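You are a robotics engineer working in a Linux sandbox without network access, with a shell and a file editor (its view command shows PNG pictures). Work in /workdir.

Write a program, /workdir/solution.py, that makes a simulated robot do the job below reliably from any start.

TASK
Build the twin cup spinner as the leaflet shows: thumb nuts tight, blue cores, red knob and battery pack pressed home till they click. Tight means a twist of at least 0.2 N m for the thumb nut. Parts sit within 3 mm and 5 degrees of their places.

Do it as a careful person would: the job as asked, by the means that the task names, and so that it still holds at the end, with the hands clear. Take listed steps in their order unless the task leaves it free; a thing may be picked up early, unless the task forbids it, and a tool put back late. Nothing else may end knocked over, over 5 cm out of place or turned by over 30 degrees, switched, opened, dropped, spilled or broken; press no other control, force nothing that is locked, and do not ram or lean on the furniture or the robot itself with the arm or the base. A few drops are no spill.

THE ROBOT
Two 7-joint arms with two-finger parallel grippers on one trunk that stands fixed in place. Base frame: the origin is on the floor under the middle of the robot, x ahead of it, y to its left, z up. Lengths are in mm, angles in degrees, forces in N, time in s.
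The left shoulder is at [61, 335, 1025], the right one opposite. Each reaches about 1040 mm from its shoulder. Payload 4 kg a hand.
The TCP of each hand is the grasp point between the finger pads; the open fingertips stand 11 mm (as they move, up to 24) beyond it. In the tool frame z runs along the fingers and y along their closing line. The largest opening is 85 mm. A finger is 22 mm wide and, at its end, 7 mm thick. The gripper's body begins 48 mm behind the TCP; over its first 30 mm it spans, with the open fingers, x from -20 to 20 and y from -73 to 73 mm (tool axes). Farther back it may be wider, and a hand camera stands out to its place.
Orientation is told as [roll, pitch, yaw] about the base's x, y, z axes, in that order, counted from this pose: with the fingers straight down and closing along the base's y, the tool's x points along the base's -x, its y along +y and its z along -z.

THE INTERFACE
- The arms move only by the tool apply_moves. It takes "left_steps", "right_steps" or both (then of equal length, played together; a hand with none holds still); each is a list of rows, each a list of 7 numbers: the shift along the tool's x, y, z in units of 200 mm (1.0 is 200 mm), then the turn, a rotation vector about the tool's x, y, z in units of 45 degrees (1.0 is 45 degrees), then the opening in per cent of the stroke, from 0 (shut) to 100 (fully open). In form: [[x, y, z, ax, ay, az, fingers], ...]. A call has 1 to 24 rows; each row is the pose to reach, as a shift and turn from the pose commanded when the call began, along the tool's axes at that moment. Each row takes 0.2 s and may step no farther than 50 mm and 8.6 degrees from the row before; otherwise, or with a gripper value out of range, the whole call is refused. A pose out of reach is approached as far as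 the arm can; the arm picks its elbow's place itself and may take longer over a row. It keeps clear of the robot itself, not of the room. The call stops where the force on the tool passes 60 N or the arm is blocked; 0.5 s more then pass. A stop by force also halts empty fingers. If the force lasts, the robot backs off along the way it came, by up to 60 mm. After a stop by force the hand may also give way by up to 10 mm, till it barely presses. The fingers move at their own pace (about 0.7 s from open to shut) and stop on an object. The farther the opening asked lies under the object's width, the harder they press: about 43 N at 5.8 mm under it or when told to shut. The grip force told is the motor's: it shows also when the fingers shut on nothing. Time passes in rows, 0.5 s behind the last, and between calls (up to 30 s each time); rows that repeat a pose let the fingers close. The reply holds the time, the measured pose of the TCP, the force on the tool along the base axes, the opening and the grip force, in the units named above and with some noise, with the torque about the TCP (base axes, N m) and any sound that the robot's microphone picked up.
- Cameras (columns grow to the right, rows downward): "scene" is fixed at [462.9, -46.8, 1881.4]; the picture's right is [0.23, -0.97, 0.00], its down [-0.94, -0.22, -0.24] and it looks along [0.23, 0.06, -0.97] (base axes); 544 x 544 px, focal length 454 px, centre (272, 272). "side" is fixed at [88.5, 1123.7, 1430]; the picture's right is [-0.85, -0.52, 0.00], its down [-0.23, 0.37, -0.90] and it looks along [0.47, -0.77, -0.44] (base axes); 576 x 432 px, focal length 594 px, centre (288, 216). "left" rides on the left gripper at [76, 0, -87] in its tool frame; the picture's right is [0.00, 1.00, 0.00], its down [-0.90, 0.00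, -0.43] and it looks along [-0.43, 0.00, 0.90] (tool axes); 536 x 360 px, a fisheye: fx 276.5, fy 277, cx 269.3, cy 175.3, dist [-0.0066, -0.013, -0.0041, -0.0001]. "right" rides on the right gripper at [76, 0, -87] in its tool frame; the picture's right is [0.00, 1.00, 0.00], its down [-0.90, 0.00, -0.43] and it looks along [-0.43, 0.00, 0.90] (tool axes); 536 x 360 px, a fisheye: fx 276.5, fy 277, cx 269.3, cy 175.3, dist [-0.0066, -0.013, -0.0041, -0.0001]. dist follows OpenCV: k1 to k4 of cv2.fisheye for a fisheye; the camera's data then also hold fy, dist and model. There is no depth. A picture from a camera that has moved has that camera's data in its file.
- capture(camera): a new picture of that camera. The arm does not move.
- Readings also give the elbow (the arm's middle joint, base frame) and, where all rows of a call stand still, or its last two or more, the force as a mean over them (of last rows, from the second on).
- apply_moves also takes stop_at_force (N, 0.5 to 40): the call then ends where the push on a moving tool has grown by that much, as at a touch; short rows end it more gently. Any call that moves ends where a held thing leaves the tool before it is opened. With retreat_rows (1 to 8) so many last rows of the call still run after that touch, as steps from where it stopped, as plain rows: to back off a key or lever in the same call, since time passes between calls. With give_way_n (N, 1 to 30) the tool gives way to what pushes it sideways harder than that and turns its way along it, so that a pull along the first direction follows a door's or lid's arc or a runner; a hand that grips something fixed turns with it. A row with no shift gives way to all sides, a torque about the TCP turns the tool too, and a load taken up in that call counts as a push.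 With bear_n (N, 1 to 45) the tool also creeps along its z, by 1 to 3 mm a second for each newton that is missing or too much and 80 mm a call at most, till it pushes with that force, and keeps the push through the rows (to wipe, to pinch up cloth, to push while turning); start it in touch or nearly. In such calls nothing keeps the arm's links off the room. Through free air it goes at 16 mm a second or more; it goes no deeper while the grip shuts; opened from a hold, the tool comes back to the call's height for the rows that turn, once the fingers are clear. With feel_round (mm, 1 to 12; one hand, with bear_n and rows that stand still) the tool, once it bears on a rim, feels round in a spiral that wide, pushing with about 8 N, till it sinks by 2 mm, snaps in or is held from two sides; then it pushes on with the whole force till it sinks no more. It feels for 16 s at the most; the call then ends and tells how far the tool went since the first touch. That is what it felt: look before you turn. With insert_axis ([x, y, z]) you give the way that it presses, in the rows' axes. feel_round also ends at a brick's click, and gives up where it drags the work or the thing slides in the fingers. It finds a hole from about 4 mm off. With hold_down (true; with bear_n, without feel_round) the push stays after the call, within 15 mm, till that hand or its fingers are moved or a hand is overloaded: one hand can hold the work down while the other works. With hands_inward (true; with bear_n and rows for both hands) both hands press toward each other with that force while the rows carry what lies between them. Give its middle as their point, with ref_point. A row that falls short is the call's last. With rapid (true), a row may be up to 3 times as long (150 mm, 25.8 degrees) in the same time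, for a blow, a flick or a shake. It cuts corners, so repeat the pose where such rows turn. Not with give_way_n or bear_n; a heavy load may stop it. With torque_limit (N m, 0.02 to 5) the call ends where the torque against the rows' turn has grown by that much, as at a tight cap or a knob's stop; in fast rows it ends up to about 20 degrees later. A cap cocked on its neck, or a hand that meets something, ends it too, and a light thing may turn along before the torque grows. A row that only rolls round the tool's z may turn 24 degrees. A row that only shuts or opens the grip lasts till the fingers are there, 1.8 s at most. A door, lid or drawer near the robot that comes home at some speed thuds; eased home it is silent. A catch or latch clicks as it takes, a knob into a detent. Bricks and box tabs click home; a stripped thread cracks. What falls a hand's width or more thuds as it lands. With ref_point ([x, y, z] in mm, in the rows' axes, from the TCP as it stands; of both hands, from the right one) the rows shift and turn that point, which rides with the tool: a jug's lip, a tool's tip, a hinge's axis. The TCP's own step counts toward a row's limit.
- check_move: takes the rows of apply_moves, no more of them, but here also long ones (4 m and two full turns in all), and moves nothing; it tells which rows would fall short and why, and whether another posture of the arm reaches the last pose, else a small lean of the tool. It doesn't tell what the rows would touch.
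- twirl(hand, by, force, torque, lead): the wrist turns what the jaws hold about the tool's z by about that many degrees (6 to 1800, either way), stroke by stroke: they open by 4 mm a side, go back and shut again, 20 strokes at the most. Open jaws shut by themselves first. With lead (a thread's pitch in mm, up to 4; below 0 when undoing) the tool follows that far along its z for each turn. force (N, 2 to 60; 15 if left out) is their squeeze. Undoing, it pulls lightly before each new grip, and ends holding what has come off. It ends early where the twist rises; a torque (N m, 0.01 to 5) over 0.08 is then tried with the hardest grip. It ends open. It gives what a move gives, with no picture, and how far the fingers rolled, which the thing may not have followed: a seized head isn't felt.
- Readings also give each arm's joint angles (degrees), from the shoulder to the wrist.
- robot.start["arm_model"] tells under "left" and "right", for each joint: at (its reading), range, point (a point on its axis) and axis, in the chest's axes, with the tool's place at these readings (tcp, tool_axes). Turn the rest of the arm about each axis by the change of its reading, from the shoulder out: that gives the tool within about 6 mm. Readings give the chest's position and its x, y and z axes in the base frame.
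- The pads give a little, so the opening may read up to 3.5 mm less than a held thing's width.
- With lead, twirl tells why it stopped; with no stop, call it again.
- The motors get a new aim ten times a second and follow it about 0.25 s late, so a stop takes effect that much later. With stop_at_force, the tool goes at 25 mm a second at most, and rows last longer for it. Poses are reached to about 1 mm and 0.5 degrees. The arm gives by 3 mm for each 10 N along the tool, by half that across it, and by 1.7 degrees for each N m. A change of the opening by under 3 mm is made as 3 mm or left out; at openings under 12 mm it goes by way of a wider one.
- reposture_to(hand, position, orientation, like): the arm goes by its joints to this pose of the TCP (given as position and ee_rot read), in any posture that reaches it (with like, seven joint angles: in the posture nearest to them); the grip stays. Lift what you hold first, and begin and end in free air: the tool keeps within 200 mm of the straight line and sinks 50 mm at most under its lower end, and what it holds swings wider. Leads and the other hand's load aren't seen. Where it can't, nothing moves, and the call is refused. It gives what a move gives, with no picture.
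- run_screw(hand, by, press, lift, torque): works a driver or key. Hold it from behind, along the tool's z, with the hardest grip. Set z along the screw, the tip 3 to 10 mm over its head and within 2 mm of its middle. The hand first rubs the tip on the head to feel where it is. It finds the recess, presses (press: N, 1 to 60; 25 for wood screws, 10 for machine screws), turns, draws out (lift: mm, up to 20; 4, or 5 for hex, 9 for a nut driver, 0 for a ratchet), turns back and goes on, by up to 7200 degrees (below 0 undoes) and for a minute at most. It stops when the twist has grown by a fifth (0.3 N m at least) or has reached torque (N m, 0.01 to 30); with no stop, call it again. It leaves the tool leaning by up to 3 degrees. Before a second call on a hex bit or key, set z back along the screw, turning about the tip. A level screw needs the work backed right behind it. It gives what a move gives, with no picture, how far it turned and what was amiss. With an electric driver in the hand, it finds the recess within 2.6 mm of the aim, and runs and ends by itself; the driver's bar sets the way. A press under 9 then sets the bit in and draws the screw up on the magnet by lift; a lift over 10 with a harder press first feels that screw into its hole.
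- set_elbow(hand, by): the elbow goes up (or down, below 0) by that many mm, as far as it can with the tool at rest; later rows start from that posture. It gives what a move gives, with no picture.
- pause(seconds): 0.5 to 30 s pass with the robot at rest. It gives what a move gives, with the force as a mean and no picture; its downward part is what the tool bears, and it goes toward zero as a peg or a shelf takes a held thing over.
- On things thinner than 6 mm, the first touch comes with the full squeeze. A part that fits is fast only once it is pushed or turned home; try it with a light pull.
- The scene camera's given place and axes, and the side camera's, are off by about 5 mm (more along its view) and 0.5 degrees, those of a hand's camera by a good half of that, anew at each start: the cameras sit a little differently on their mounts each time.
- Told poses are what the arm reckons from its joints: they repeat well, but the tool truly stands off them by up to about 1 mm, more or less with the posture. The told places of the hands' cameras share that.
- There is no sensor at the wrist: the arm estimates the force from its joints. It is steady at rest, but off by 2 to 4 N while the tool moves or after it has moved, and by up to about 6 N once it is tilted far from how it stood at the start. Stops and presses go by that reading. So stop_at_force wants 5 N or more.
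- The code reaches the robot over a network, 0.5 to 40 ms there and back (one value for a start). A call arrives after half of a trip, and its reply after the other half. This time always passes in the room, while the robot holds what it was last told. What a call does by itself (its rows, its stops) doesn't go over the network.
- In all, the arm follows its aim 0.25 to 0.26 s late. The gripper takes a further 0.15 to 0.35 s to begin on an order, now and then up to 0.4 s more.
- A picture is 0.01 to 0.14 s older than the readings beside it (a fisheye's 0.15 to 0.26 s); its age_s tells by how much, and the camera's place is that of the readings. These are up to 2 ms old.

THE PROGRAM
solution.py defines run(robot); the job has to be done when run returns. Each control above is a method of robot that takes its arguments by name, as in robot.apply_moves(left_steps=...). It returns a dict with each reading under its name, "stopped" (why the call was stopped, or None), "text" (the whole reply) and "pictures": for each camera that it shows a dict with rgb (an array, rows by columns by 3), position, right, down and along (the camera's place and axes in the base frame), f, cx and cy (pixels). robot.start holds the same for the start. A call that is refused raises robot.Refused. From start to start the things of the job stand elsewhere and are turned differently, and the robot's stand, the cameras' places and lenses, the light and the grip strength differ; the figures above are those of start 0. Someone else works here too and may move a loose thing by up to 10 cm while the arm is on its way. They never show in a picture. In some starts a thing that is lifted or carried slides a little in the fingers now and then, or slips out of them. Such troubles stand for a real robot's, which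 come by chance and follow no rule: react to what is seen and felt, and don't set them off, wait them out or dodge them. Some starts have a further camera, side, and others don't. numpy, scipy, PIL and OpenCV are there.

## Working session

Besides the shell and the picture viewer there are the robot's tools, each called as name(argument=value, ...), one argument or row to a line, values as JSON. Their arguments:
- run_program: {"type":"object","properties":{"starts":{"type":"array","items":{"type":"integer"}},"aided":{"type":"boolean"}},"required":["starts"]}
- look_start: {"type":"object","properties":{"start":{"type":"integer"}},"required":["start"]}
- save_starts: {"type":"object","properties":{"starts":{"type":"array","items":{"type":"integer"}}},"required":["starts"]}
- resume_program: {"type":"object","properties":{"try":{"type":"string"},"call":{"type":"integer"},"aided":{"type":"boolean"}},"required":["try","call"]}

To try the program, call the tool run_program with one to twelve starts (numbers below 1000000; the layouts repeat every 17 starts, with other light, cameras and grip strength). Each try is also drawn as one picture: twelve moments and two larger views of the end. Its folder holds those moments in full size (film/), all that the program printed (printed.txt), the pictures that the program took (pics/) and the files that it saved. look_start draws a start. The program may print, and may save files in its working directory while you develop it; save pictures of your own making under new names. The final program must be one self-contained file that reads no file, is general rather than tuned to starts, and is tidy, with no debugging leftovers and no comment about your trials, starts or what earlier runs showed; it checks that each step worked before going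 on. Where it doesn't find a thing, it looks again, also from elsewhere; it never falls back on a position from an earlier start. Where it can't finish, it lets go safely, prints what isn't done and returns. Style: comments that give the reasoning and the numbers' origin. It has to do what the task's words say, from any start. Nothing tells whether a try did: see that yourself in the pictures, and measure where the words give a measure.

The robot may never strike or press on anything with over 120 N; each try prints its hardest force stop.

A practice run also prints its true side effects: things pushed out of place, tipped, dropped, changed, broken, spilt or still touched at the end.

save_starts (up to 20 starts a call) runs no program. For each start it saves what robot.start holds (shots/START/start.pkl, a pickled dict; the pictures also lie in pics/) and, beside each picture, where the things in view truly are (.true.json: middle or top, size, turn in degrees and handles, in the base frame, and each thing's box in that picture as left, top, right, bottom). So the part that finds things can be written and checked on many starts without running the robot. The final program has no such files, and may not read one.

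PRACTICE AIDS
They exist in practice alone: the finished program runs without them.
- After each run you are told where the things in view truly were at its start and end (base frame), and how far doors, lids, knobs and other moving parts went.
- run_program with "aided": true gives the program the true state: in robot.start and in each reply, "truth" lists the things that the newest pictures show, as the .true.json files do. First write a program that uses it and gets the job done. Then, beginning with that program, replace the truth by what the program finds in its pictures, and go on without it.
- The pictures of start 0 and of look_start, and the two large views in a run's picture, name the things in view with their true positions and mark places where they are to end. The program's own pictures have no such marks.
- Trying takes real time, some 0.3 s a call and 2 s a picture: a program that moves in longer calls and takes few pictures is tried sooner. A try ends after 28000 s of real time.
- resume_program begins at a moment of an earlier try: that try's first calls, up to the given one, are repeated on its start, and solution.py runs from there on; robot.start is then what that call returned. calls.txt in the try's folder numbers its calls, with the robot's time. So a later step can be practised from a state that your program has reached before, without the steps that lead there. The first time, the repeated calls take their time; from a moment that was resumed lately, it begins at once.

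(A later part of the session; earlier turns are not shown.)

```bash
cd /workdir && cat src/z_run.py && cat src/i_seats.py
```

```text
# ---------------------------------------------------------------- the whole job

# Each new look at the table is from other places than the last, in case something was hidden.
SURVEY_OFFSETS = ((0, 0, 0), (-25, 30, 15), (10, -30, 30), (-45, 0, 5))
MOST_SETBACKS = 7  # in a row, without another part fitted


def inspect(bench, seat, views):
    """Checks a fitted part against the views. It is given up only if its place is in plain sight and empty."""
    part, was = seat.part, seat.part.frame
    near = facing(views, part, bench.known)
    try:
        measure(bench, seat, part, near)
        seat.done &= seat.is_home(bench)
    except Trouble:
        part.frame = was
        if len(edge_hits(part, near, bench.known)) > 60 and not any(rider.part for rider in seat.riders):
            seat.detach(bench)


def look_into(bench, seat, views):
    """A part that slipped from the fingers over its seat may have dropped right in."""
    options = []
    for back in spread(0, seat.entry, 8):
        part = Body(seat.kind, SHAPES[seat.kind], shifted(seat.frame(bench), -back * seat.direction(bench)))
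        near = facing(views, part, bench.known)
        with contextlib.suppress(Trouble):
            measure(bench, seat, part, near)
            options.append((support(part, near, bench.known), part))
    proof, part = max(options, key=lambda option: option[0], default=(0, None))
    if proof > 0.55:
        seat.attach(bench, part)


def take_stock(bench, seats, offsets, anyhow):
    """Looks the table over: what sits in its seat, and where the other parts lie. Looks again if one is missing."""
    for offset in itertools.islice(offsets, 3):
        views = bench.survey(offset)
        for seat in seats:
            if seat.part:
                inspect(bench, seat, views)
        empty = [seat for seat in seats if not seat.part]
        if empty and anyhow:
            look_into(bench, empty[0], views)
        if bench.find_loose([seat.kind for seat in empty if not seat.part], views, anyhow):
            return
        anyhow = True


def build(bench, seats):
    """Fits what is still to be fitted, in the leaflet's order."""
    # Once parts are on the base, it is moved only if it has strayed far; that is by the nuts, which may turn.
    if base_astray(bench) > (3 if any(seat.part for seat in seats) else 1):
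        for seat in seats:
            seat.done &= seat.kind != "nut"
        bring_base(bench)
    for seat in seats:
        if not seat.done and not (seat.kind == "nut" and seat.part and seat.is_home(bench, seat.short)):
            fit_part(bench, seat)
        if not seat.done:
            tighten(bench, seat)


def unload(bench, arm, seat):
    """Gets rid of a held part: it is left in its seat if it is on its way in, and else put back by touch."""
    part = arm.load
    if seat and part.kind == seat.kind and seat.engages(bench, part):
        seat.clicked |= arm.heard_click
        seat.attach(bench, part)
    else:
        if seat and part.kind == seat.kind and seat.is_near(bench, part, seat.entry + 5, 15, 30):
            withdraw(bench, arm, seat)
        bench.travel(arm, arm.taken_at)
        arm.feel(arm.way(shifted(arm.taken_at, -3 * Z), pace=5), 6)
    bench.let_go(arm, min(arm.width + 9, WIDEST))


def free_hands(bench, seats):
    """After a setback, gets both hands empty and back to their perches without disturbing more."""
    seat = next((seat for seat in seats if not seat.part), None)
    reply = bench.robot.pause(seconds=1)
    for arm in bench.arms:
        arm.read(reply)
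        if arm.load and arm.width < arm.taken_width - 4:
            bench.loose = [part for part in bench.loose if part is not arm.load]
            arm.load = None
    for arm in sorted(bench.arms, key=lambda arm: arm.load is not None):
        with contextlib.suppress(Trouble):
            if arm.load:
                unload(bench, arm, seat)
            elif bench.raised(arm, arm.frame)[2, 3] > arm.place[2] + 2:
                arm.grip(max(arm.opening, min(arm.width + 9, WIDEST)) if arm.opening < arm.width else arm.opening)
                arm.feel(arm.way(backed(arm.frame, STANDOFF), pace=5), 15)
            bench.rise(arm)
    for arm in bench.arms:
        with contextlib.suppress(Trouble):
            bench.park(arm)
    bench.take_posture()


def run(robot):
    bench, seats = Bench(robot), leaflet()
    offsets, setbacks, most_done, finished = itertools.cycle(SURVEY_OFFSETS), 0, 0, False
    bench.take_posture()
    while not finished and setbacks < MOST_SETBACKS:
        try:
            take_stock(bench, seats, offsets, setbacks > 0)
            finished = all(seat.done for seat in seats)
            if not finished:
                build(bench, seats)
        except (Trouble, robot.Refused, ValueError) as trouble:
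            print("Setback:", trouble)
            with contextlib.suppress(robot.Refused):
                free_hands(bench, seats)
        done = sum(seat.done for seat in seats)
        setbacks, most_done = 1 if done > most_done else setbacks + 1, max(done, most_done)
    with contextlib.suppress(Trouble):
        for arm in bench.arms:
            bench.park(arm)
    undone = [seat.kind for seat in seats if not seat.done]
    if finished:
        print("The spinner is built.")
    else:
        print("Not done:", ", ".join(undone) or "the last look at the spinner")


# ---------------------------------------------------------------- where the parts go

HOVER = 16.0  # A part is first lined up this far before it engages.


class Seat:
    """A part's place, on the base or on a host part, and the way in to it.

    The part engages entry mm before its place, and slides freely till it is short mm from it.
    """

    def __init__(self, kind, place, entry, way=-Z, host=None, short=0.0):
        self.kind, self.place, self.entry, self.way, self.host, self.short = kind, place, entry, way, host, short
        self.clicks = kind in ("core", "battery", "knob")
        self.slack = {"pan": 3 * (X + Y), "arbor": 3 * X}.get(kind, 0)  # how far it may lie off the seat's line
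        self.part, self.done, self.clicked, self.riders = None, False, False, []
        if host:
            host.riders.append(self)

    def attach(self, bench, part):
        """Counts the part to the work, although it may not be home or fast yet."""
        bench.loose = [other for other in bench.loose if other is not part]
        bench.work.append(part)
        self.part, self.done = part, False

    def detach(self, bench):
        bench.work.remove(self.part)
        self.part, self.done = None, False

    def arms(self, bench):
        """The arms that may fit the part. The right hand is needed at the far end of a core's arbor."""
        return [bench.left] if self.kind == "core" else bench.arms

    def frame(self, bench):
        if self.host:
            return nearest_twin(self.host.kind, self.host.part.frame, bench.base) @ pose(self.place)
        return bench.base @ pose(self.place)

    def direction(self, bench):
        return self.frame(bench)[:3, :3] @ self.way

    def plays(self, bench):
        """How the host can move with what rides on it: an arbor has 2 mm of end play, the motor under 1 mm."""
        if not self.host:
            return []
        parts = [seat.part for seat in [self.host, *self.host.riders] if seat.part]
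        sigma = [2, 0.4, 0.2, 0, 0.2, 0.4] if self.host.kind == "arbor" else [0.5, 0.5, 0.3, 0, 0, 1]
        return [Freedom(sigma, parts, [pose(parts[0].place, bench.base[:3, :3])] * len(parts))]

    def in_line(self, bench, part, back=0.0):
        """The part's pose when it is in line with this seat and back mm short of it."""
        return shifted(nearest_twin(self.kind, self.frame(bench), part.frame), -back * self.direction(bench))

    def tool(self, bench, arm, back=0.0):
        return self.in_line(bench, arm.load, back) @ inverse(arm.load_pose)

    def left_to_go(self, bench, part):
        return (self.frame(bench)[:3, 3] - part.place) @ self.direction(bench)

    def is_near(self, bench, part, most_left, most_aside, most_turn):
        left = self.left_to_go(bench, part)
        off = inverse(self.in_line(bench, part, left)) @ part.frame
        return -6 < left < most_left and length(off[:3, 3]) < most_aside and length(turn_vector(off)) < most_turn

    def engages(self, bench, part):
        """Whether the part is already on its way in, where it can only go on or back."""
        return self.is_near(bench, part, self.entry - 2, 6, 10)

    def is_home(self, bench, but_for=0.0):
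        """The task allows 3 mm and 5 degrees; the rest of that is left for the camera's error."""
        return self.is_near(bench, self.part, 2 + but_for, 2.7, 4)


def leaflet():
    """The seats in the leaflet's order; of two alike the far one comes first, while the way to it is free."""
    sides = (1, -1)
    arbors = [Seat("arbor", (ARBOR_X, side * ARBOR_Y, ARBOR_Z), 20) for side in sides]
    motor = Seat("motor", (MOTOR_X, 0, 0), 17)
    return [
        *(Seat("pan", (PAN_X, side * ARBOR_Y, 0), 2.8) for side in sides),
        *(Seat("block", (x, 0, 0), STUD_TOP) for x in BLOCK_X),
        *arbors,
        *(Seat("bar", (x, 0, BLOCK_TOP), STUD_TOP - BLOCK_TOP) for x in BLOCK_X),
        *(Seat("nut", (x, side * STUD_Y, BAR_TOP), STUD_TOP - BAR_TOP, short=6.2) for x in BLOCK_X for side in sides),
        *(Seat("gear", (85.6, 0, 0), 25.5, -X, arbor) for arbor in arbors),
        *(Seat("core", (-72, 0, 0), 41, X, arbor, short=1) for arbor in arbors),
        Seat("battery", (*BATTERY_XY, 0), SOCKET_TOP, short=5),
        motor,
        Seat("knob", (0, 0, MOTOR_TOP + 2.2), 9.2, host=motor, short=1.2),
        Seat("guard", (GUARD_X, 0, 0), 16),
    ]
```

```bash
cd /workdir && cat src/a_geometry.py src/b_shapes.py
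```

```text
import contextlib
import functools
import itertools

import cv2
import numpy as np
from numpy.linalg import inv as inverse
from scipy.spatial import cKDTree
from scipy.spatial.transform import Rotation

X, Y, Z = np.eye(3)


class Trouble(Exception):
    """A step did not go as it should."""


# ---------------------------------------------------------------- geometry
# Millimetres and degrees throughout; a pose is a 4 x 4 matrix.

def turn(vector):
    return Rotation.from_rotvec(np.asarray(vector, float), degrees=True).as_matrix()


def turn_vector(matrix):
    return Rotation.from_matrix(matrix[:3, :3]).as_rotvec(degrees=True)


def pose(place=(0, 0, 0), axes=None, yaw=0.0):
    out = np.eye(4)
    out[:3, :3] = turn(Z * yaw) if axes is None else axes
    out[:3, 3] = place
    return out


def carry(frame, points):
    return np.asarray(points, float) @ frame[:3, :3].T + frame[:3, 3]


def shifted(frame, by):
    return pose(frame[:3, 3] + by, frame[:3, :3])


def unit(vectors):
    vectors = np.asarray(vectors, float)
    return vectors / np.maximum(np.linalg.norm(vectors, axis=-1, keepdims=True), 1e-9)


def length(vector):
    return float(np.linalg.norm(vector))


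def bearing(vector):
    return float(np.degrees(np.arctan2(vector[1], vector[0])))


def angle_between(a, b):
    return float(np.degrees(np.arccos(np.clip(unit(a) @ unit(b), -1, 1))))


def wrapped(angle):
    return (angle + 180.0) % 360.0 - 180.0


def spread(low, high, step):
    return np.linspace(low, high, int(np.ceil((high - low) / step - 1e-6)) + 1)


class Shape:
    """A rigid thing in its own axes: boxes and rods that fill it, and the edges that a picture shows.

    An edge sample is a point, its tangent, a radius and an outward direction. With a radius the
    sample lies on the axis of a round surface, whose outline depends on the viewpoint.
    """

    def __init__(self, step=3.0):
        self.step = step
        self.boxes, self.rods = [], []
        self.edges = np.zeros((0, 10))
        self.tint = None  # a mix of a picture's channels; if set, only the border of that colour is fitted

    def _add(self, points, tangents, radius=0.0, outward=(0, 0, 0)):
        rows = np.zeros((len(points), 10))
        rows[:, :3], rows[:, 3:6], rows[:, 6], rows[:, 7:] = points, tangents, radius, outward
        self.edges = np.vstack([self.edges, rows])

    def line(self, start, end, radius=0.0, outward=(0, 0, 0)):
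        start, end = np.array(start, float), np.array(end, float)
        count = max(1, int(length(end - start) / self.step + 0.37))
        share = (np.arange(count)[:, None] + 0.5) / count
        self._add(start + (end - start) * share, unit(end - start), radius, outward)

    def ring(self, axis, centre, radius):
        count = max(12, int(2 * np.pi * radius / self.step))
        angle = np.arange(count)[:, None] * 2 * np.pi / count
        a, b = np.eye(3)[(axis + 1) % 3], np.eye(3)[(axis + 2) % 3]
        self._add(np.add(centre, radius * (np.cos(angle) * a + np.sin(angle) * b)),
                  np.cos(angle) * b - np.sin(angle) * a)

    def prism(self, corners, depth):
        """The edges of a flat outline drawn out along the vector depth."""
        corners = np.array(corners, float)
        for a, b in zip(corners, np.roll(corners, 1, axis=0)):
            self.line(a, b)
            self.line(a + depth, b + depth)
            self.line(a, a + depth)

    def box(self, low, high, edges=True, rounding=0.0):
        low, high = np.minimum(low, high), np.maximum(low, high)
        centre, half = (low + high) / 2, (high - low) / 2
        self.boxes.append((centre, half, rounding))
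        for axis, a, b in itertools.product(range(3), (-1, 1), (-1, 1)) if edges else ():
            corner = np.roll([0, a, b], axis)
            middle = centre + corner * (half - rounding)
            along = np.eye(3)[axis] * (half[axis] - rounding)
            self.line(middle - along, middle + along, rounding, unit(corner))

    def rod(self, axis, start, span, radius, edges=True, rims=(0, 1)):
        start = np.array(start, float)
        along = np.eye(3)[axis] * span
        self.rods.append((axis, start + along / 2, radius, abs(span) / 2))
        if edges:
            self.line(start, start + along, radius)
            for end in rims:
                self.ring(axis, start + along * end, radius)

    def fence(self, centre, inner, wall, height, edges=True):
        """Four walls that stand on centre round an opening with the half sides inner."""
        centre = np.array(centre, float)
        outer = np.add(inner, wall)
        for side in (-1, 1):
            self.box(centre + [side * inner[0], -outer[1], 0], centre + [side * outer[0], outer[1], height], False)
            self.box(centre + [-outer[0], side * inner[1], 0], centre + [outer[0], side * outer[1], height], False)
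        for a, b in (inner, outer) if edges else ():
            self.prism(centre + [[a, b, 0], [-a, b, 0], [-a, -b, 0], [a, -b, 0]], Z * height)

    def corners(self):
        """The outermost points of all the solids."""
        signs = np.array(list(itertools.product((-1, 1), repeat=3)))
        out = [c + h * signs for c, h, _ in self.boxes]
        angle = np.arange(16) * np.pi / 8
        for axis, c, r, h in self.rods:
            rim = [np.stack([np.full(16, end), r * np.cos(angle), r * np.sin(angle)], 1) for end in (-h, h)]
            out.append(c + np.roll(np.vstack(rim), axis, axis=1))
        return np.vstack(out)

    def skin(self):
        """Points all over the surface, closer together on small solids."""
        points = []
        for c, h, _ in self.boxes:
            step = np.clip(np.sort(h)[1] / 2, 4, 14)
            grid = np.stack(np.meshgrid(*[spread(-e, e, step) for e in h]), -1).reshape(-1, 3)
            points.append(c + grid[(np.abs(grid) > h - 1e-6).any(axis=1)])
        for axis, c, r, h in self.rods:
            step = np.clip(r / 2, 4, 14)
            along, angle = np.meshgrid(spread(-h, h, step), spread(0, 2 * np.pi, min(step / r, 0.8)))
            grid = np.stack([along, r * np.cos(angle), r * np.sin(angle)], -1).reshape(-1, 3)
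            points.append(c + np.roll(np.vstack([grid, [[h, 0, 0], [-h, 0, 0]]]), axis, axis=1))
        return np.vstack(points)

    def distance(self, points):
        """Signed distance of each point from the shape."""
        best = np.full(len(points), np.inf)
        beyond = [np.abs(points - c) - h for c, h, _ in self.boxes]
        for axis, c, r, h in self.rods:
            q = np.roll(points - c, -axis, axis=1)
            beyond.append(np.stack([np.abs(q[:, 0]) - h, np.hypot(q[:, 1], q[:, 2]) - r], 1))
        for q in beyond:
            outside = np.maximum(q, 0)
            best = np.minimum(best, np.sqrt((outside * outside).sum(1)) + np.minimum(q.max(1), 0))
        return best

    def hides(self, eye, points, grow):
        """Which points the shape, grown by that much, covers from the eye (one for all, or one for each)."""
        ray = np.ascontiguousarray((points - eye).T, np.float32)
        ray[np.abs(ray) < 1e-6] = 1e-6
        eye = np.ascontiguousarray(np.atleast_2d(eye).T, np.float32)
        hidden = np.zeros(len(points), bool)
        for c, h, rounding in self.boxes:
            middle = (np.float32(c[:, None]) - eye) / ray
            half = np.float32(np.maximum(h + grow - 0.3 * rounding, 0.1)[:, None]) / np.abs(ray)
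            hidden |= np.maximum((middle - half).max(0), 0) < np.minimum((middle + half).min(0), 1)
        for axis, c, r, h in self.rods:
            o, i, j = np.float32(c[:, None]) - eye, (axis + 1) % 3, (axis + 2) % 3
            level, depth = o[axis] / ray[axis], float(h + grow) / np.abs(ray[axis])
            square = ray[i] ** 2 + ray[j] ** 2
            middle = (ray[i] * o[i] + ray[j] * o[j]) / square
            miss = (ray[i] * o[j] - ray[j] * o[i]) ** 2 / square
            half = np.sqrt(np.maximum(float(r + grow) ** 2 - miss, 0) / square)
            hidden |= (np.maximum(np.maximum(level - depth, middle - half), 0)
                       < np.minimum(np.minimum(level + depth, middle + half), 1))
        return hidden


class Body:
    """A shape at a pose in the robot's base frame."""

    def __init__(self, kind, shape, frame):
        self.kind, self.shape, self.frame = kind, shape, np.array(frame, float)
        self.views = []  # the pictures in which it was found
        self.low, self.high = shape.corners.min(0), shape.corners.max(0)
        self.middle, self.radius = (self.low + self.high) / 2, length(self.high - self.low) / 2

    @property
    def place(self):
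        return self.frame[:3, 3]

    @property
    def centre(self):
        return carry(self.frame, self.middle)

    @property
    def corners(self):
        return carry(self.frame, self.shape.corners)

    @property
    def skin(self):
        return carry(self.frame, self.shape.skin)

    def at(self, frame):
        return Body(self.kind, self.shape, frame)

    def gap(self, points, most=30.0):
        """The least distance to the points, told exactly up to most."""
        local = carry(inverse(self.frame), points)
        local = local[((local > self.low - most) & (local < self.high + most)).all(1)]
        return min(most, self.shape.distance(local).min()) if len(local) else most


# ---------------------------------------------------------------- the parts
# Sizes are as measured in hand-camera pictures. Every part has the axes that the base has once the part is
# fitted: x runs from the pans to the motor, z up, and the base's origin is the middle of the plate's top.

TABLE_TOP, TRAY_THICKNESS, PLATE_THICKNESS = 740.0, 8.0, 16.3
BLOCK_X, STUD_Y, STUD_TOP = (-35.0, 45.0), 76.0, 84.3
ARBOR_X, ARBOR_Y, ARBOR_Z = -22.8, 45.0, 51.9
PAN_X, MOTOR_X, BATTERY_XY, GUARD_X = -103.9, 116.0, (126.0, -66.9), 75.4
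BLOCK_TOP, BAR_TOP, MOTOR_TOP, SOCKET_TOP = 60.3, 68.2, 73.8, 11.0


def mirrored(half, x):
    """A profile in the plane at x, made of one half (y, z) and its mirror image."""
    return [(x, y, z) for y, z in half] + [(x, -y, z) for y, z in half[::-1]]


def make_shapes():
    s = {kind: Shape(step) for kind, step in dict(
        plate=6, base=4, pan=2, block=4, arbor=3, bar=4, nut=1.7, gear=2.2, core=2.5, battery=2, motor=2.2,
        knob=1.7, guard=4, tray=8).items()}
    s["plate"].box([-158.9, -98.9, -PLATE_THICKNESS], [158.9, 98.9, 0], False)
    corners = np.array([[1, 1, 0], [-1, 1, 0], [-1, -1, 0], [1, -1, 0]]) * [158.9, 98.9, 0]
    for a, b in zip(corners, np.roll(corners, 1, axis=0)):
        s["plate"].line(a, b)
    s["base"].fence([MOTOR_X, 0, 0], (21.65, 21.65), 3.85, SOCKET_TOP)
    s["base"].fence([*BATTERY_XY, 0], (16.6, 24.6), 3.0, SOCKET_TOP)
    # A pan's thin rim shows two edges a millimetre apart, so it is fitted by the border of its magenta.
    s["pan"].tint = np.array([0, 1.5, -1])
    for half in ([49.6, 21, 0], [43.8, 26.8, 0], [47.5, 24.7, 0]):
        s["pan"].box(np.negative(half), half + 3 * Z, False)
    for z, x, radius in ((0, 43, 6.6), (17.9, 42.2, 7.7)):
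        angles = np.radians([quarter + step for quarter in range(0, 360, 90) for step in (0, 30, 60, 90)])
        rim = np.repeat([[x, 20.2, z], [-x, 20.2, z], [-x, -20.2, z], [x, -20.2, z]], 4, 0)
        rim[:, :2] += radius * np.stack([np.cos(angles), np.sin(angles)], 1)
        for a, b in zip(rim, np.roll(rim, 1, axis=0)):
            s["pan"].line(a, b)
    s["block"].box([-6.9, -87.8, 0], [6.9, 87.8, 43.8], False)
    s["block"].box([-6.9, -36.35, 0], [6.9, 36.35, BLOCK_TOP], False)
    s["block"].prism(mirrored([(87.8, 0), (87.8, BLOCK_TOP), (53.65, BLOCK_TOP), (53.65, 43.8), (36.35, 43.8),
                               (36.35, BLOCK_TOP)], -6.9), X * 13.8)
    s["bar"].box([-6.95, -87.85, 0], [6.95, 87.85, 7.7])
    s["guard"].box([-12.9, -95.8, 86.2], [12.9, 95.8, 89.4], False)
    s["guard"].box([-6.7, -19.6, 89.4], [6.7, 19.6, 105])
    s["guard"].prism(mirrored([(80, 86.2), (80, 0), (95.8, 0), (95.8, 89.4)], -12.9), X * 25.8)
    for side in (-1, 1):
        for x in BLOCK_X:
            s["base"].rod(2, [x, side * STUD_Y, 0], STUD_TOP - 1.7, 2.85, rims=(1,))
        s["base"].rod(2, [GUARD_X, side * 88, 0], 16, 2.85, rims=(1,))
        s["base"].fence([PAN_X, side * ARBOR_Y, 0], (50.45, 28.55), 3.5, 2.8)
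        s["pan"].box([-44.5, side * 26, 3], [44.5, side * 27.9, 18], False)
        s["pan"].box([side * 48, -22.5, 3], [side * 49.9, 22.5, 18], False)
        for end in (-1, 1):
            s["pan"].rod(2, [end * 45.8, side * 23.8, 3], 15, 2.5, False)
        s["block"].box([-6.9, side * 53.65, 0], [6.9, side * 87.8, BLOCK_TOP], False)
        s["block"].ring(2, [0, side * STUD_Y, BLOCK_TOP], 3.5)
        s["bar"].ring(2, [0, side * STUD_Y, 7.7], 3.4)
        s["guard"].box([-12.9, side * 80, 0], [12.9, side * 95.8, 89.4], False)
    s["arbor"].rod(0, [-110.2, 0, 0], 220.4, 7.9, rims=(1,))
    s["arbor"].rod(0, [-112.8, 0, 0], 3, 6.2, False)
    s["arbor"].ring(0, [-112.8, 0, 0], 6.2)
    for x, thickness in ((-1.4, 3.8), (57, 3.8), (83, 2)):
        s["arbor"].rod(0, [x - thickness / 2, 0, 0], thickness, 11.75)
    s["nut"].rod(2, [0, 0, 0], 4, 6.5, rims=(0,))
    s["nut"].rod(2, [0, 0, 4], 9.9, 12.8)
    s["gear"].rod(0, [0, 0, 0], 9.9, 31.4)
    s["gear"].rod(0, [9.9, 0, 0], 14.1, 12.95)
    for end in (0, 1):
        s["nut"].ring(2, [0, 0, 13.9 * end], 3.0)
        s["gear"].ring(0, [24 * end, 0, 0], 8.05)
    s["core"].rod(0, [-54.3, 0, 0], 52.2, 27.95)
    for x, radius in ((0, 26), (-59.9, 23.4)):
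        s["core"].rod(0, [x, 0, 0], 6 if x else -3, radius, False)
        s["core"].ring(0, [x, 0, 0], radius)
    s["core"].ring(0, [0, 0, 0], 9.7)
    s["battery"].box([-15.9, -23.8, 0], [15.9, 23.8, 39.6], rounding=1.5)
    for x in (-15.9, 15.9):
        s["battery"].line([x, -20, 30.8], [x, 20, 30.8])
    s["motor"].box([-20.8, -20.8, 0], [20.8, 20.8, MOTOR_TOP], rounding=2.6)
    s["motor"].rod(2, [0, 0, MOTOR_TOP], 11.4, 2.85, rims=(1,))
    s["motor"].rod(0, [-43.4, 0, ARBOR_Z], 22.6, 2.85, rims=())
    s["motor"].rod(0, [-53.2, 0, ARBOR_Z], 9.8, 16.4)
    s["knob"].rod(2, [0, 0, 0], 8, 12.7, rims=(0,))
    s["knob"].rod(2, [0, 0, 8], 7.3, 11.9, rims=(1,))
    s["tray"].box([-165, -130, -TRAY_THICKNESS], [165, 130, 0])
    return s


def blocks(*corners):
    """A shape of plain boxes, each given by two opposite corners."""
    shape = Shape()
    for low, high in corners:
        shape.box(low, high, False)
    return shape


SHAPES = make_shapes()
# The trays' cradles, in the axes of the part that each holds.
CRADLES = {
    "core": blocks(([-18, -31, -43.4], [-10, 31, -16]), ([-50, -31, -43.4], [-42, 31, -16])),
    "gear": blocks(([-4, -34, -47.6], [14, 34, -16])),
    "arbor": blocks(([26, -13, -23.3], [34, 13, -1]), ([-89, -13, -23.3], [-81, 13, -1])),
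    "bar": blocks(([-19, -54, -10], [19, -46, 0]), ([-19, 46, -10], [19, 54, 0])),
}
ROUND = {"arbor": 0, "gear": 0, "core": 0, "nut": 2, "knob": 2, "stud": 2}  # the axis that each is round about
TWOFOLD = ("pan", "block", "bar", "battery", "guard", "tray")  # the same after half a turn about z
WIDEST = 85.1


def tip_reach(opening):
    """How far the fingertips stand beyond the TCP: they swing on 57.5 mm links, and stand at 11 mm when open."""
    return np.sqrt(57.5 ** 2 - (opening / 2 - 5.7) ** 2) - 33.0


@functools.lru_cache(maxsize=None)
def hand_shape(opening, whole=False):
    """The gripper in the tool's axes at an opening in whole mm; whole adds the cameras and the wrist."""
    s, tip, half, shut = Shape(), tip_reach(opening), opening / 2 + 0.15, 1 - opening / WIDEST
    knuckle = [62.1 - 6.6 * shut ** 2, -87.6 + 23.8 * shut]  # where the outer link meets its crank
    for side in (-1, 1):
        s.box([-11, side * half, tip - 38], [11, side * (half + 6.8), tip - (0 if whole else 3)], False)
        if not whole:
            s.box([-8.5, side * half, tip - 4], [8.5, side * (half + 6.8), tip], False)
        s.box([-8, side * (half + 6), tip - 38], [8, side * (half + 14), tip - 11], False)
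        s.box([-19.5, side * (half + 1), tip - 62], [19.5, side * (half + 15), tip - 41], False)
        s.box([-14, side * half, tip - 62], [14, side * (half + 32), tip - 43], False)
        s.box([-19.5, side * min(half, 8), -80], [19.5, side * (half + 12), tip - 55], False)
        for y, z in np.linspace([half + 25.7, tip - 51], knuckle, 4)[1:]:
            s.box([-14, side * 20, z - 8], [14, side * (y + 7), z + 10], False)
    s.box([-30, -38, -150], [30, 38, -62], False)
    if whole:
        s.box([30, -17, -128], [102, 17, -78], False)
        s.box([30, -48, -165], [82, 48, -130], False)
        s.box([-57, -24, -114], [-30, 24, -68], False)
        s.rod(2, [0, 0, -355], 270, 47, False)
    return s


def pad_edges(opening):
    """The edges of the finger pads that the hand's own camera sees."""
    s, tip, half = Shape(0.8), tip_reach(opening), opening / 2 + 0.15
    s.box([0, 0, -61], [1, 1, -60], False)
    for side in (-1, 1):
        s.line([-11, side * half, tip - 6], [-11, side * half, tip - 33])
        s.line([-6, side * half, tip], [6, side * half, tip])
        s.line([8.4, side * (half + 1.5), tip], [8.4, side * (half + 6), tip])
        s.line([11, side * (half + 6.5), tip - 4], [11, side * (half + 6.5), tip - 10])
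        s.line([11, side * (half + 1.5), tip - 37.5], [11, side * (half + 6), tip - 37.5])
    return s
```

```bash
cd /workdir && cat src/c_vision.py
```

```text
# ---------------------------------------------------------------- pictures and edge fitting

# Colour classes by the logarithms of red over green and blue over green, and by brightness. Each camera's cast is
# taken out first, so that the table top reads TABLE_TINT. The limits run midway between the parts' measured hues.
TABLE_TINT = np.array([0.09, -0.16])
COLOURS = {
    "blue": lambda r, b, light: (r < -0.15) & (b > 0.22),
    "teal": lambda r, b, light: (r < -0.22) & (b < 0.12),
    "purple": lambda r, b, light: (b > 0.24) & (r > -0.12) & (b > r + 0.02),
    "pink": lambda r, b, light: (r > 0.16) & (b > 0.3 * r - 0.1) & (b < 0.8 * r) & (b > 0),
    "red": lambda r, b, light: (r > 0.42) & (b < 0.08 * r) & (b > -0.55 * r),
    "orange": lambda r, b, light: (r > 0.42) & (b < -0.7 * r) & (b > -1.9 * r) & (light > 70),
    "gold": lambda r, b, light: (r > -0.07) & (b < -0.22 - 1.65 * r) & (light > 30) | (light > 215) & (b < -4 * r - 0.1),
    "black": lambda r, b, light: (light < 88) & (np.abs(r) < 0.17) & (np.abs(b) < 0.17),
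    "white": lambda r, b, light: (light > 105) & (np.abs(r) < 0.12) & (np.abs(b - r * 0.3) < 0.105) | (light > 246),
    "grey": lambda r, b, light: (np.abs(r) < 0.12) & (np.abs(b - r * 0.3) < 0.105),
    "wood": lambda r, b, light: (r > 0.17) & (r < 0.45) & (b < -0.22) & (b > -0.22 - 1.65 * r),
    "table": lambda r, b, light: (light > 70) & (np.abs(r - 0.08) < 0.08) & (np.abs(b + 0.17) < 0.07),
}


class View:
    """One picture, its camera's pose and lens, and the hand that blocks part of it."""

    def __init__(self, picture, mount=np.eye(4), hand=None, cast=(0.0, 0.0)):
        axes = Rotation.from_matrix(np.array([picture["right"], picture["down"], picture["along"]]).T)
        self.told = pose(picture["position"], axes.as_matrix())
        self.frame = self.told @ mount
        self.hand, self.cast = hand, cast
        self.focal = np.array([picture["f"], picture.get("fy", picture["f"])])
        self.middle = np.array([picture["cx"], picture["cy"]]) - 0.5
        self.bend = picture["dist"] if picture.get("model") == "fisheye" else None
        self.rgb = cv2.GaussianBlur(np.asarray(picture["rgb"], np.float32), (0, 0), 0.5)
        self.size = np.array(self.rgb.shape[1::-1])
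        red, green, blue = np.moveaxis(self.rgb, 2, 0)
        # Shadows change brightness and hardly hue, so hue counts for more in an edge's strength.
        self.channels = np.stack([(red + green + blue) / 3, red - green, (red + green) / 2 - blue], -1)

    @property
    def place(self):
        return self.frame[:3, 3]

    def hues(self):
        smooth = cv2.GaussianBlur(self.rgb, (0, 0), 0.7) + 6
        return np.log(smooth[..., ::2] / smooth[..., 1:2])

    def coloured(self, *names):
        red, blue = np.moveaxis(self.hues() - self.cast, 2, 0)
        return np.any([COLOURS[name](red, blue, self.channels[..., 0]) for name in names], axis=0)

    def table_hues(self):
        """The hues at an even grid over the table. Its top lies midway between the white plate and the wood."""
        grid = np.stack(np.meshgrid(spread(520, 940, 8), spread(-540, 540, 8), [TABLE_TOP]), -1).reshape(-1, 3)
        pixels = self.project(grid)
        column, row = np.rint(pixels[self.inside(pixels) & (unit(grid - self.place)[:, 2] < -0.5)]).astype(int).T
        hues = self.hues()[row, column][self.channels[row, column, 0] > 90]
        return hues[np.abs(hues - np.median(hues, axis=0)).max(1) < 0.3] if len(hues) else hues

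    def _bent(self, angle):
        return 1 + sum(k * angle ** (2 * n + 2) for n, k in enumerate(self.bend))

    def project(self, points):
        local = (np.asarray(points, float) - self.place) @ self.frame[:3, :3]
        if self.bend is None:
            scale = 1 / np.maximum(local[..., 2], 1.0)
        else:
            radius = np.maximum(np.hypot(local[..., 0], local[..., 1]), 1e-9)
            angle = np.minimum(np.arctan2(radius, local[..., 2]), 1.5)
            scale = angle * self._bent(angle) / radius
        return self.middle + self.focal * local[..., :2] * scale[..., None]

    def rays(self, pixels):
        flat = (np.asarray(pixels, float) - self.middle) / self.focal
        if self.bend is not None:
            angle = radius = np.maximum(np.linalg.norm(flat, axis=-1, keepdims=True), 1e-9)
            for _ in range(6):
                angle = radius / self._bent(angle)
            flat = flat * np.tan(np.minimum(angle, 1.5)) / radius
        return unit(np.concatenate([flat, np.ones_like(flat[..., :1])], -1)) @ self.frame[:3, :3].T

    def on_level(self, pixels, height):
        rays = self.rays(pixels)
        return self.place + rays * (height - self.place[2]) / np.minimum(rays[..., 2:], -0.05)

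    def inside(self, pixels, border=5):
        good = ((pixels > border) & (pixels < self.size - border)).all(-1)
        if self.bend is not None:
            # The fisheye's picture ends in a black ring, about 1.03 focal lengths from its middle.
            good &= np.linalg.norm((pixels - self.middle) / self.focal, axis=-1) < 1.0
        return good

    def read(self, image, pixels):
        pixels = np.asarray(pixels, np.float32)
        return cv2.remap(image, pixels[..., 0], pixels[..., 1], cv2.INTER_LINEAR, borderMode=cv2.BORDER_REPLICATE)

    def slope(self, points, normals):
        """Pixels along each normal for each mm that its point moves."""
        here = self.project(points)
        return np.stack([((self.project(points + 0.05 * e) - here) * normals).sum(1) / 0.05 for e in (X, Y, Z)], 1)

    def covered(self, points, bodies, grow=0.3):
        hidden = np.zeros(len(points), bool)
        rays = unit(points - self.place)
        for body in bodies:
            toward = body.centre - self.place
            near = np.linalg.norm(np.cross(rays, toward), axis=1) < body.radius + 2
            if near.any():
                back = inverse(body.frame)
                hidden[near] |= body.shape.hides(carry(back, self.place), carry(back, points[near]), grow)
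        return hidden


class Outline:
    """The edge samples of a body that a view shows, with the strength of the picture's edges across each."""

    PITCH = 0.5

    def __init__(self, view, body, others, reach):
        self.view, self.body = view, body
        eye = carry(inverse(body.frame), view.place)
        edges = body.shape.edges
        sharp, curved = edges[edges[:, 6] == 0], edges[edges[:, 6] > 0]
        points, tangents = [sharp[:, :3]], [sharp[:, 3:6]]
        toward = eye - curved[:, :3]
        toward -= curved[:, 3:6] * (toward * curved[:, 3:6]).sum(1, keepdims=True)
        lean = np.minimum(curved[:, 6:7] / np.maximum(np.linalg.norm(toward, axis=1, keepdims=True), 1e-6), 1)
        for side in (-1, 1):
            out = side * unit(np.cross(curved[:, 3:6], toward)) * np.sqrt(1 - lean ** 2) + unit(toward) * lean
            keep = (lean[:, 0] < 0.5) & (~curved[:, 7:].any(1) | ((out * curved[:, 7:]).sum(1) > 0.69))
            points.append((curved[:, :3] + out * curved[:, 6:7])[keep])
            tangents.append(curved[keep, 3:6])
        points, tangents = np.vstack(points), np.vstack(tangents)
        keep = ~body.shape.hides(eye, points, -0.25)
        world = carry(body.frame, points)
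        pixels = view.project(world)
        along = view.project(carry(body.frame, points + tangents * 0.2)) - pixels
        keep &= view.inside(pixels) & (np.abs((unit(points - eye) * tangents).sum(1)) < 0.97)
        blockers = [b for b in others if b is not body]
        keep[keep] = ~view.covered(world[keep] + unit(view.place - world[keep]) * 2.5, blockers)
        if view.hand is not None and body.kind != "fingers":
            keep[keep] = ~view.covered(world[keep], [view.hand], 1.0)
        keep[keep] = ~self._crowded(body.shape, eye, points[keep], tangents[keep], view.focal[0])
        self.points, self.pixels, along = points[keep], pixels[keep], unit(along[keep])
        self.normals = along[:, ::-1] * [1, -1]
        self.offsets = np.arange(-reach - 1, reach + 1.01, self.PITCH)
        self.strength = np.zeros((len(self.points), len(self.offsets)))
        if len(self.points):
            steps = np.arange(-reach - 1.5, reach + 1.51, self.PITCH)[None, :, None] * self.normals[:, None]
            profile = sum(view.read(view.channels, self.pixels[:, None] + steps + k * along[:, None])
                          for k in (-1, 0, 1)) / 3
            light = 25 + profile[..., 0].mean(1, keepdims=True)
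            if body.shape.tint is not None:
                profile = profile @ body.shape.tint[:, None]
            self.strength = np.linalg.norm(profile[:, 2:] - profile[:, :-2], axis=2) / light

    @staticmethod
    def _crowded(shape, eye, points, tangents, focal):
        """Creases within 4 pixels of the body's border: the border's stronger edge would be taken for them."""
        rays = unit(points - eye)
        across = unit(np.cross(tangents, rays)) * np.linalg.norm(points - eye, axis=1, keepdims=True) / focal
        tests = np.vstack([points + 25 * rays + k * across for k in (-0.5, 0.5, -4, 4)])
        within = shape.hides(eye, tests, 0.0).reshape(4, -1)
        return within[:2].all(0) & (~within[2:].all(0) | (shape.tint is not None))

    def world(self):
        return carry(self.body.frame, self.points)

    def rate(self, frame):
        """Pixels across each edge for a shift (mm) and turn (degrees) of the body in that frame's axes."""
        world = self.world()
        slope = self.view.slope(world, self.normals)
        spin = np.cross(world - frame[:3, 3], slope) * np.pi / 180
        return np.hstack([slope @ frame[:3, :3], spin @ frame[:3, :3]])

    def match(self, reach):
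        """Picks each sample's nearest strong edge: its offset in pixels and a weight from 0 to 1."""
        s = self.strength
        peak = np.zeros_like(s, bool)
        peak[:, 1:-1] = (s[:, 1:-1] >= s[:, :-2]) & (s[:, 1:-1] > s[:, 2:])
        worth = peak * s / (s + 0.15) * np.exp(-0.5 * (self.offsets / (0.8 * reach)) ** 2)
        rows, best = np.arange(len(s)), np.clip(worth.argmax(1), 1, s.shape[1] - 2)
        before, top, after = s[rows, best - 1], s[rows, best], s[rows, best + 1]
        fine = np.clip(0.5 * (before - after) / np.minimum(before - 2 * top + after, -1e-9), -1, 1)
        return self.offsets[best] + fine * self.PITCH, peak[rows, best] * top ** 2 / (top ** 2 + 0.04 ** 2)

    def hits(self):
        """For each sample, from 0 to 1, how well it lies on an edge of the picture."""
        offset, weight = self.match(1.5)
        return weight * np.exp(-0.5 * offset ** 2)


def twisted(frame, about, twist):
    """The frame after a shift and turn that are given in the axes of the frame about."""
    return about @ pose(twist[:3], turn(twist[3:])) @ inverse(about) @ frame


class Freedom:
    """Lets bodies or views move together: each in the axes of a frame, by about sigma (3 x mm, 3 x degrees)."""

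    def __init__(self, sigma, things, frames):
        self.sigma = np.maximum(np.array(sigma, float), 1e-4)
        self.members = list(zip(things, [np.array(frame) for frame in frames]))
        self.total = np.zeros(6)
        self.doubt = self.sigma

    def apply(self, twist):
        self.total = self.total + twist
        for thing, frame in self.members:
            thing.frame = twisted(thing.frame, frame, twist)

    def rate(self, outline):
        out = np.zeros((len(outline.points), 6))
        for thing, frame in self.members:
            if thing is outline.body or thing is outline.view:
                out += outline.rate(frame) * (1 if thing is outline.body else -1)
        return out


def search(pairs, freedom, spans, others):
    """Tries a grid of twists, spans wide to each side, and applies the one that meets most edges."""
    outlines = [o for o in (Outline(view, body, others, 22) for view, body in pairs) if len(o.points)]
    if not outlines:
        return
    rate = np.vstack([freedom.rate(o) for o in outlines])
    strength = np.vstack([o.strength for o in outlines])
    strength = cv2.GaussianBlur(np.float32(strength / (strength + 0.12)), (7, 1), 1.2)
    strength[:, [0, -1]] = np.median(strength)
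    # The grid's steps move the outline by about 1.3 pixels each.
    speed = np.sqrt((rate ** 2).mean(0))
    steps = [np.linspace(-s, s, 2 * min(int(s * v / 0.9) + (s > 0), 14) + 1) for s, v in zip(spans, speed)]
    grid = np.stack(np.meshgrid(*steps), -1).reshape(-1, 6)
    stride = 1 + len(grid) * len(rate) // 2000000
    rate, strength = rate[::stride], strength[::stride]
    cell = np.clip(np.rint(grid @ rate.T / Outline.PITCH).astype(int) + strength.shape[1] // 2, 0,
                   strength.shape[1] - 1)
    score = strength[np.arange(len(rate)), cell].mean(1)
    score -= 0.004 * ((grid / np.maximum(spans, 1e-6)) ** 2).sum(1)
    freedom.apply(grid[score.argmax()])


def fit(pairs, freedoms, others, reaches=(3, 2, 1.5)):
    """Moves the freedoms till the bodies' edges lie on those of the pictures (robust Gauss-Newton)."""
    prior = np.concatenate([f.sigma for f in freedoms]) ** -2.0
    for reach in reaches:
        outlines = [o for o in (Outline(view, body, others, reach) for view, body in pairs) if len(o.points)]
        if not outlines:
            return
        rate = np.vstack([np.hstack([f.rate(o) for f in freedoms]) for o in outlines])
        offset, weight = np.hstack([o.match(reach) for o in outlines])
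        total, step = np.concatenate([f.total for f in freedoms]), np.zeros(len(prior))
        for scale in (0.6, 0.45, 0.3, 0.3, 0.3):
            # Neighbouring samples err together, so each counts as if it were good to a pixel only.
            share = weight / (1 + ((offset - rate @ step) / (scale * reach)) ** 2) ** 2
            normal = rate.T @ (rate * share[:, None]) + np.diag(prior)
            step = np.linalg.solve(normal, rate.T @ (share * offset) - prior * total)
        doubts = np.sqrt(np.diag(np.linalg.inv(normal)))
        for n, freedom in enumerate(freedoms):
            freedom.apply(step[6 * n:6 * n + 6])
            freedom.doubt = doubts[6 * n:6 * n + 6]
```

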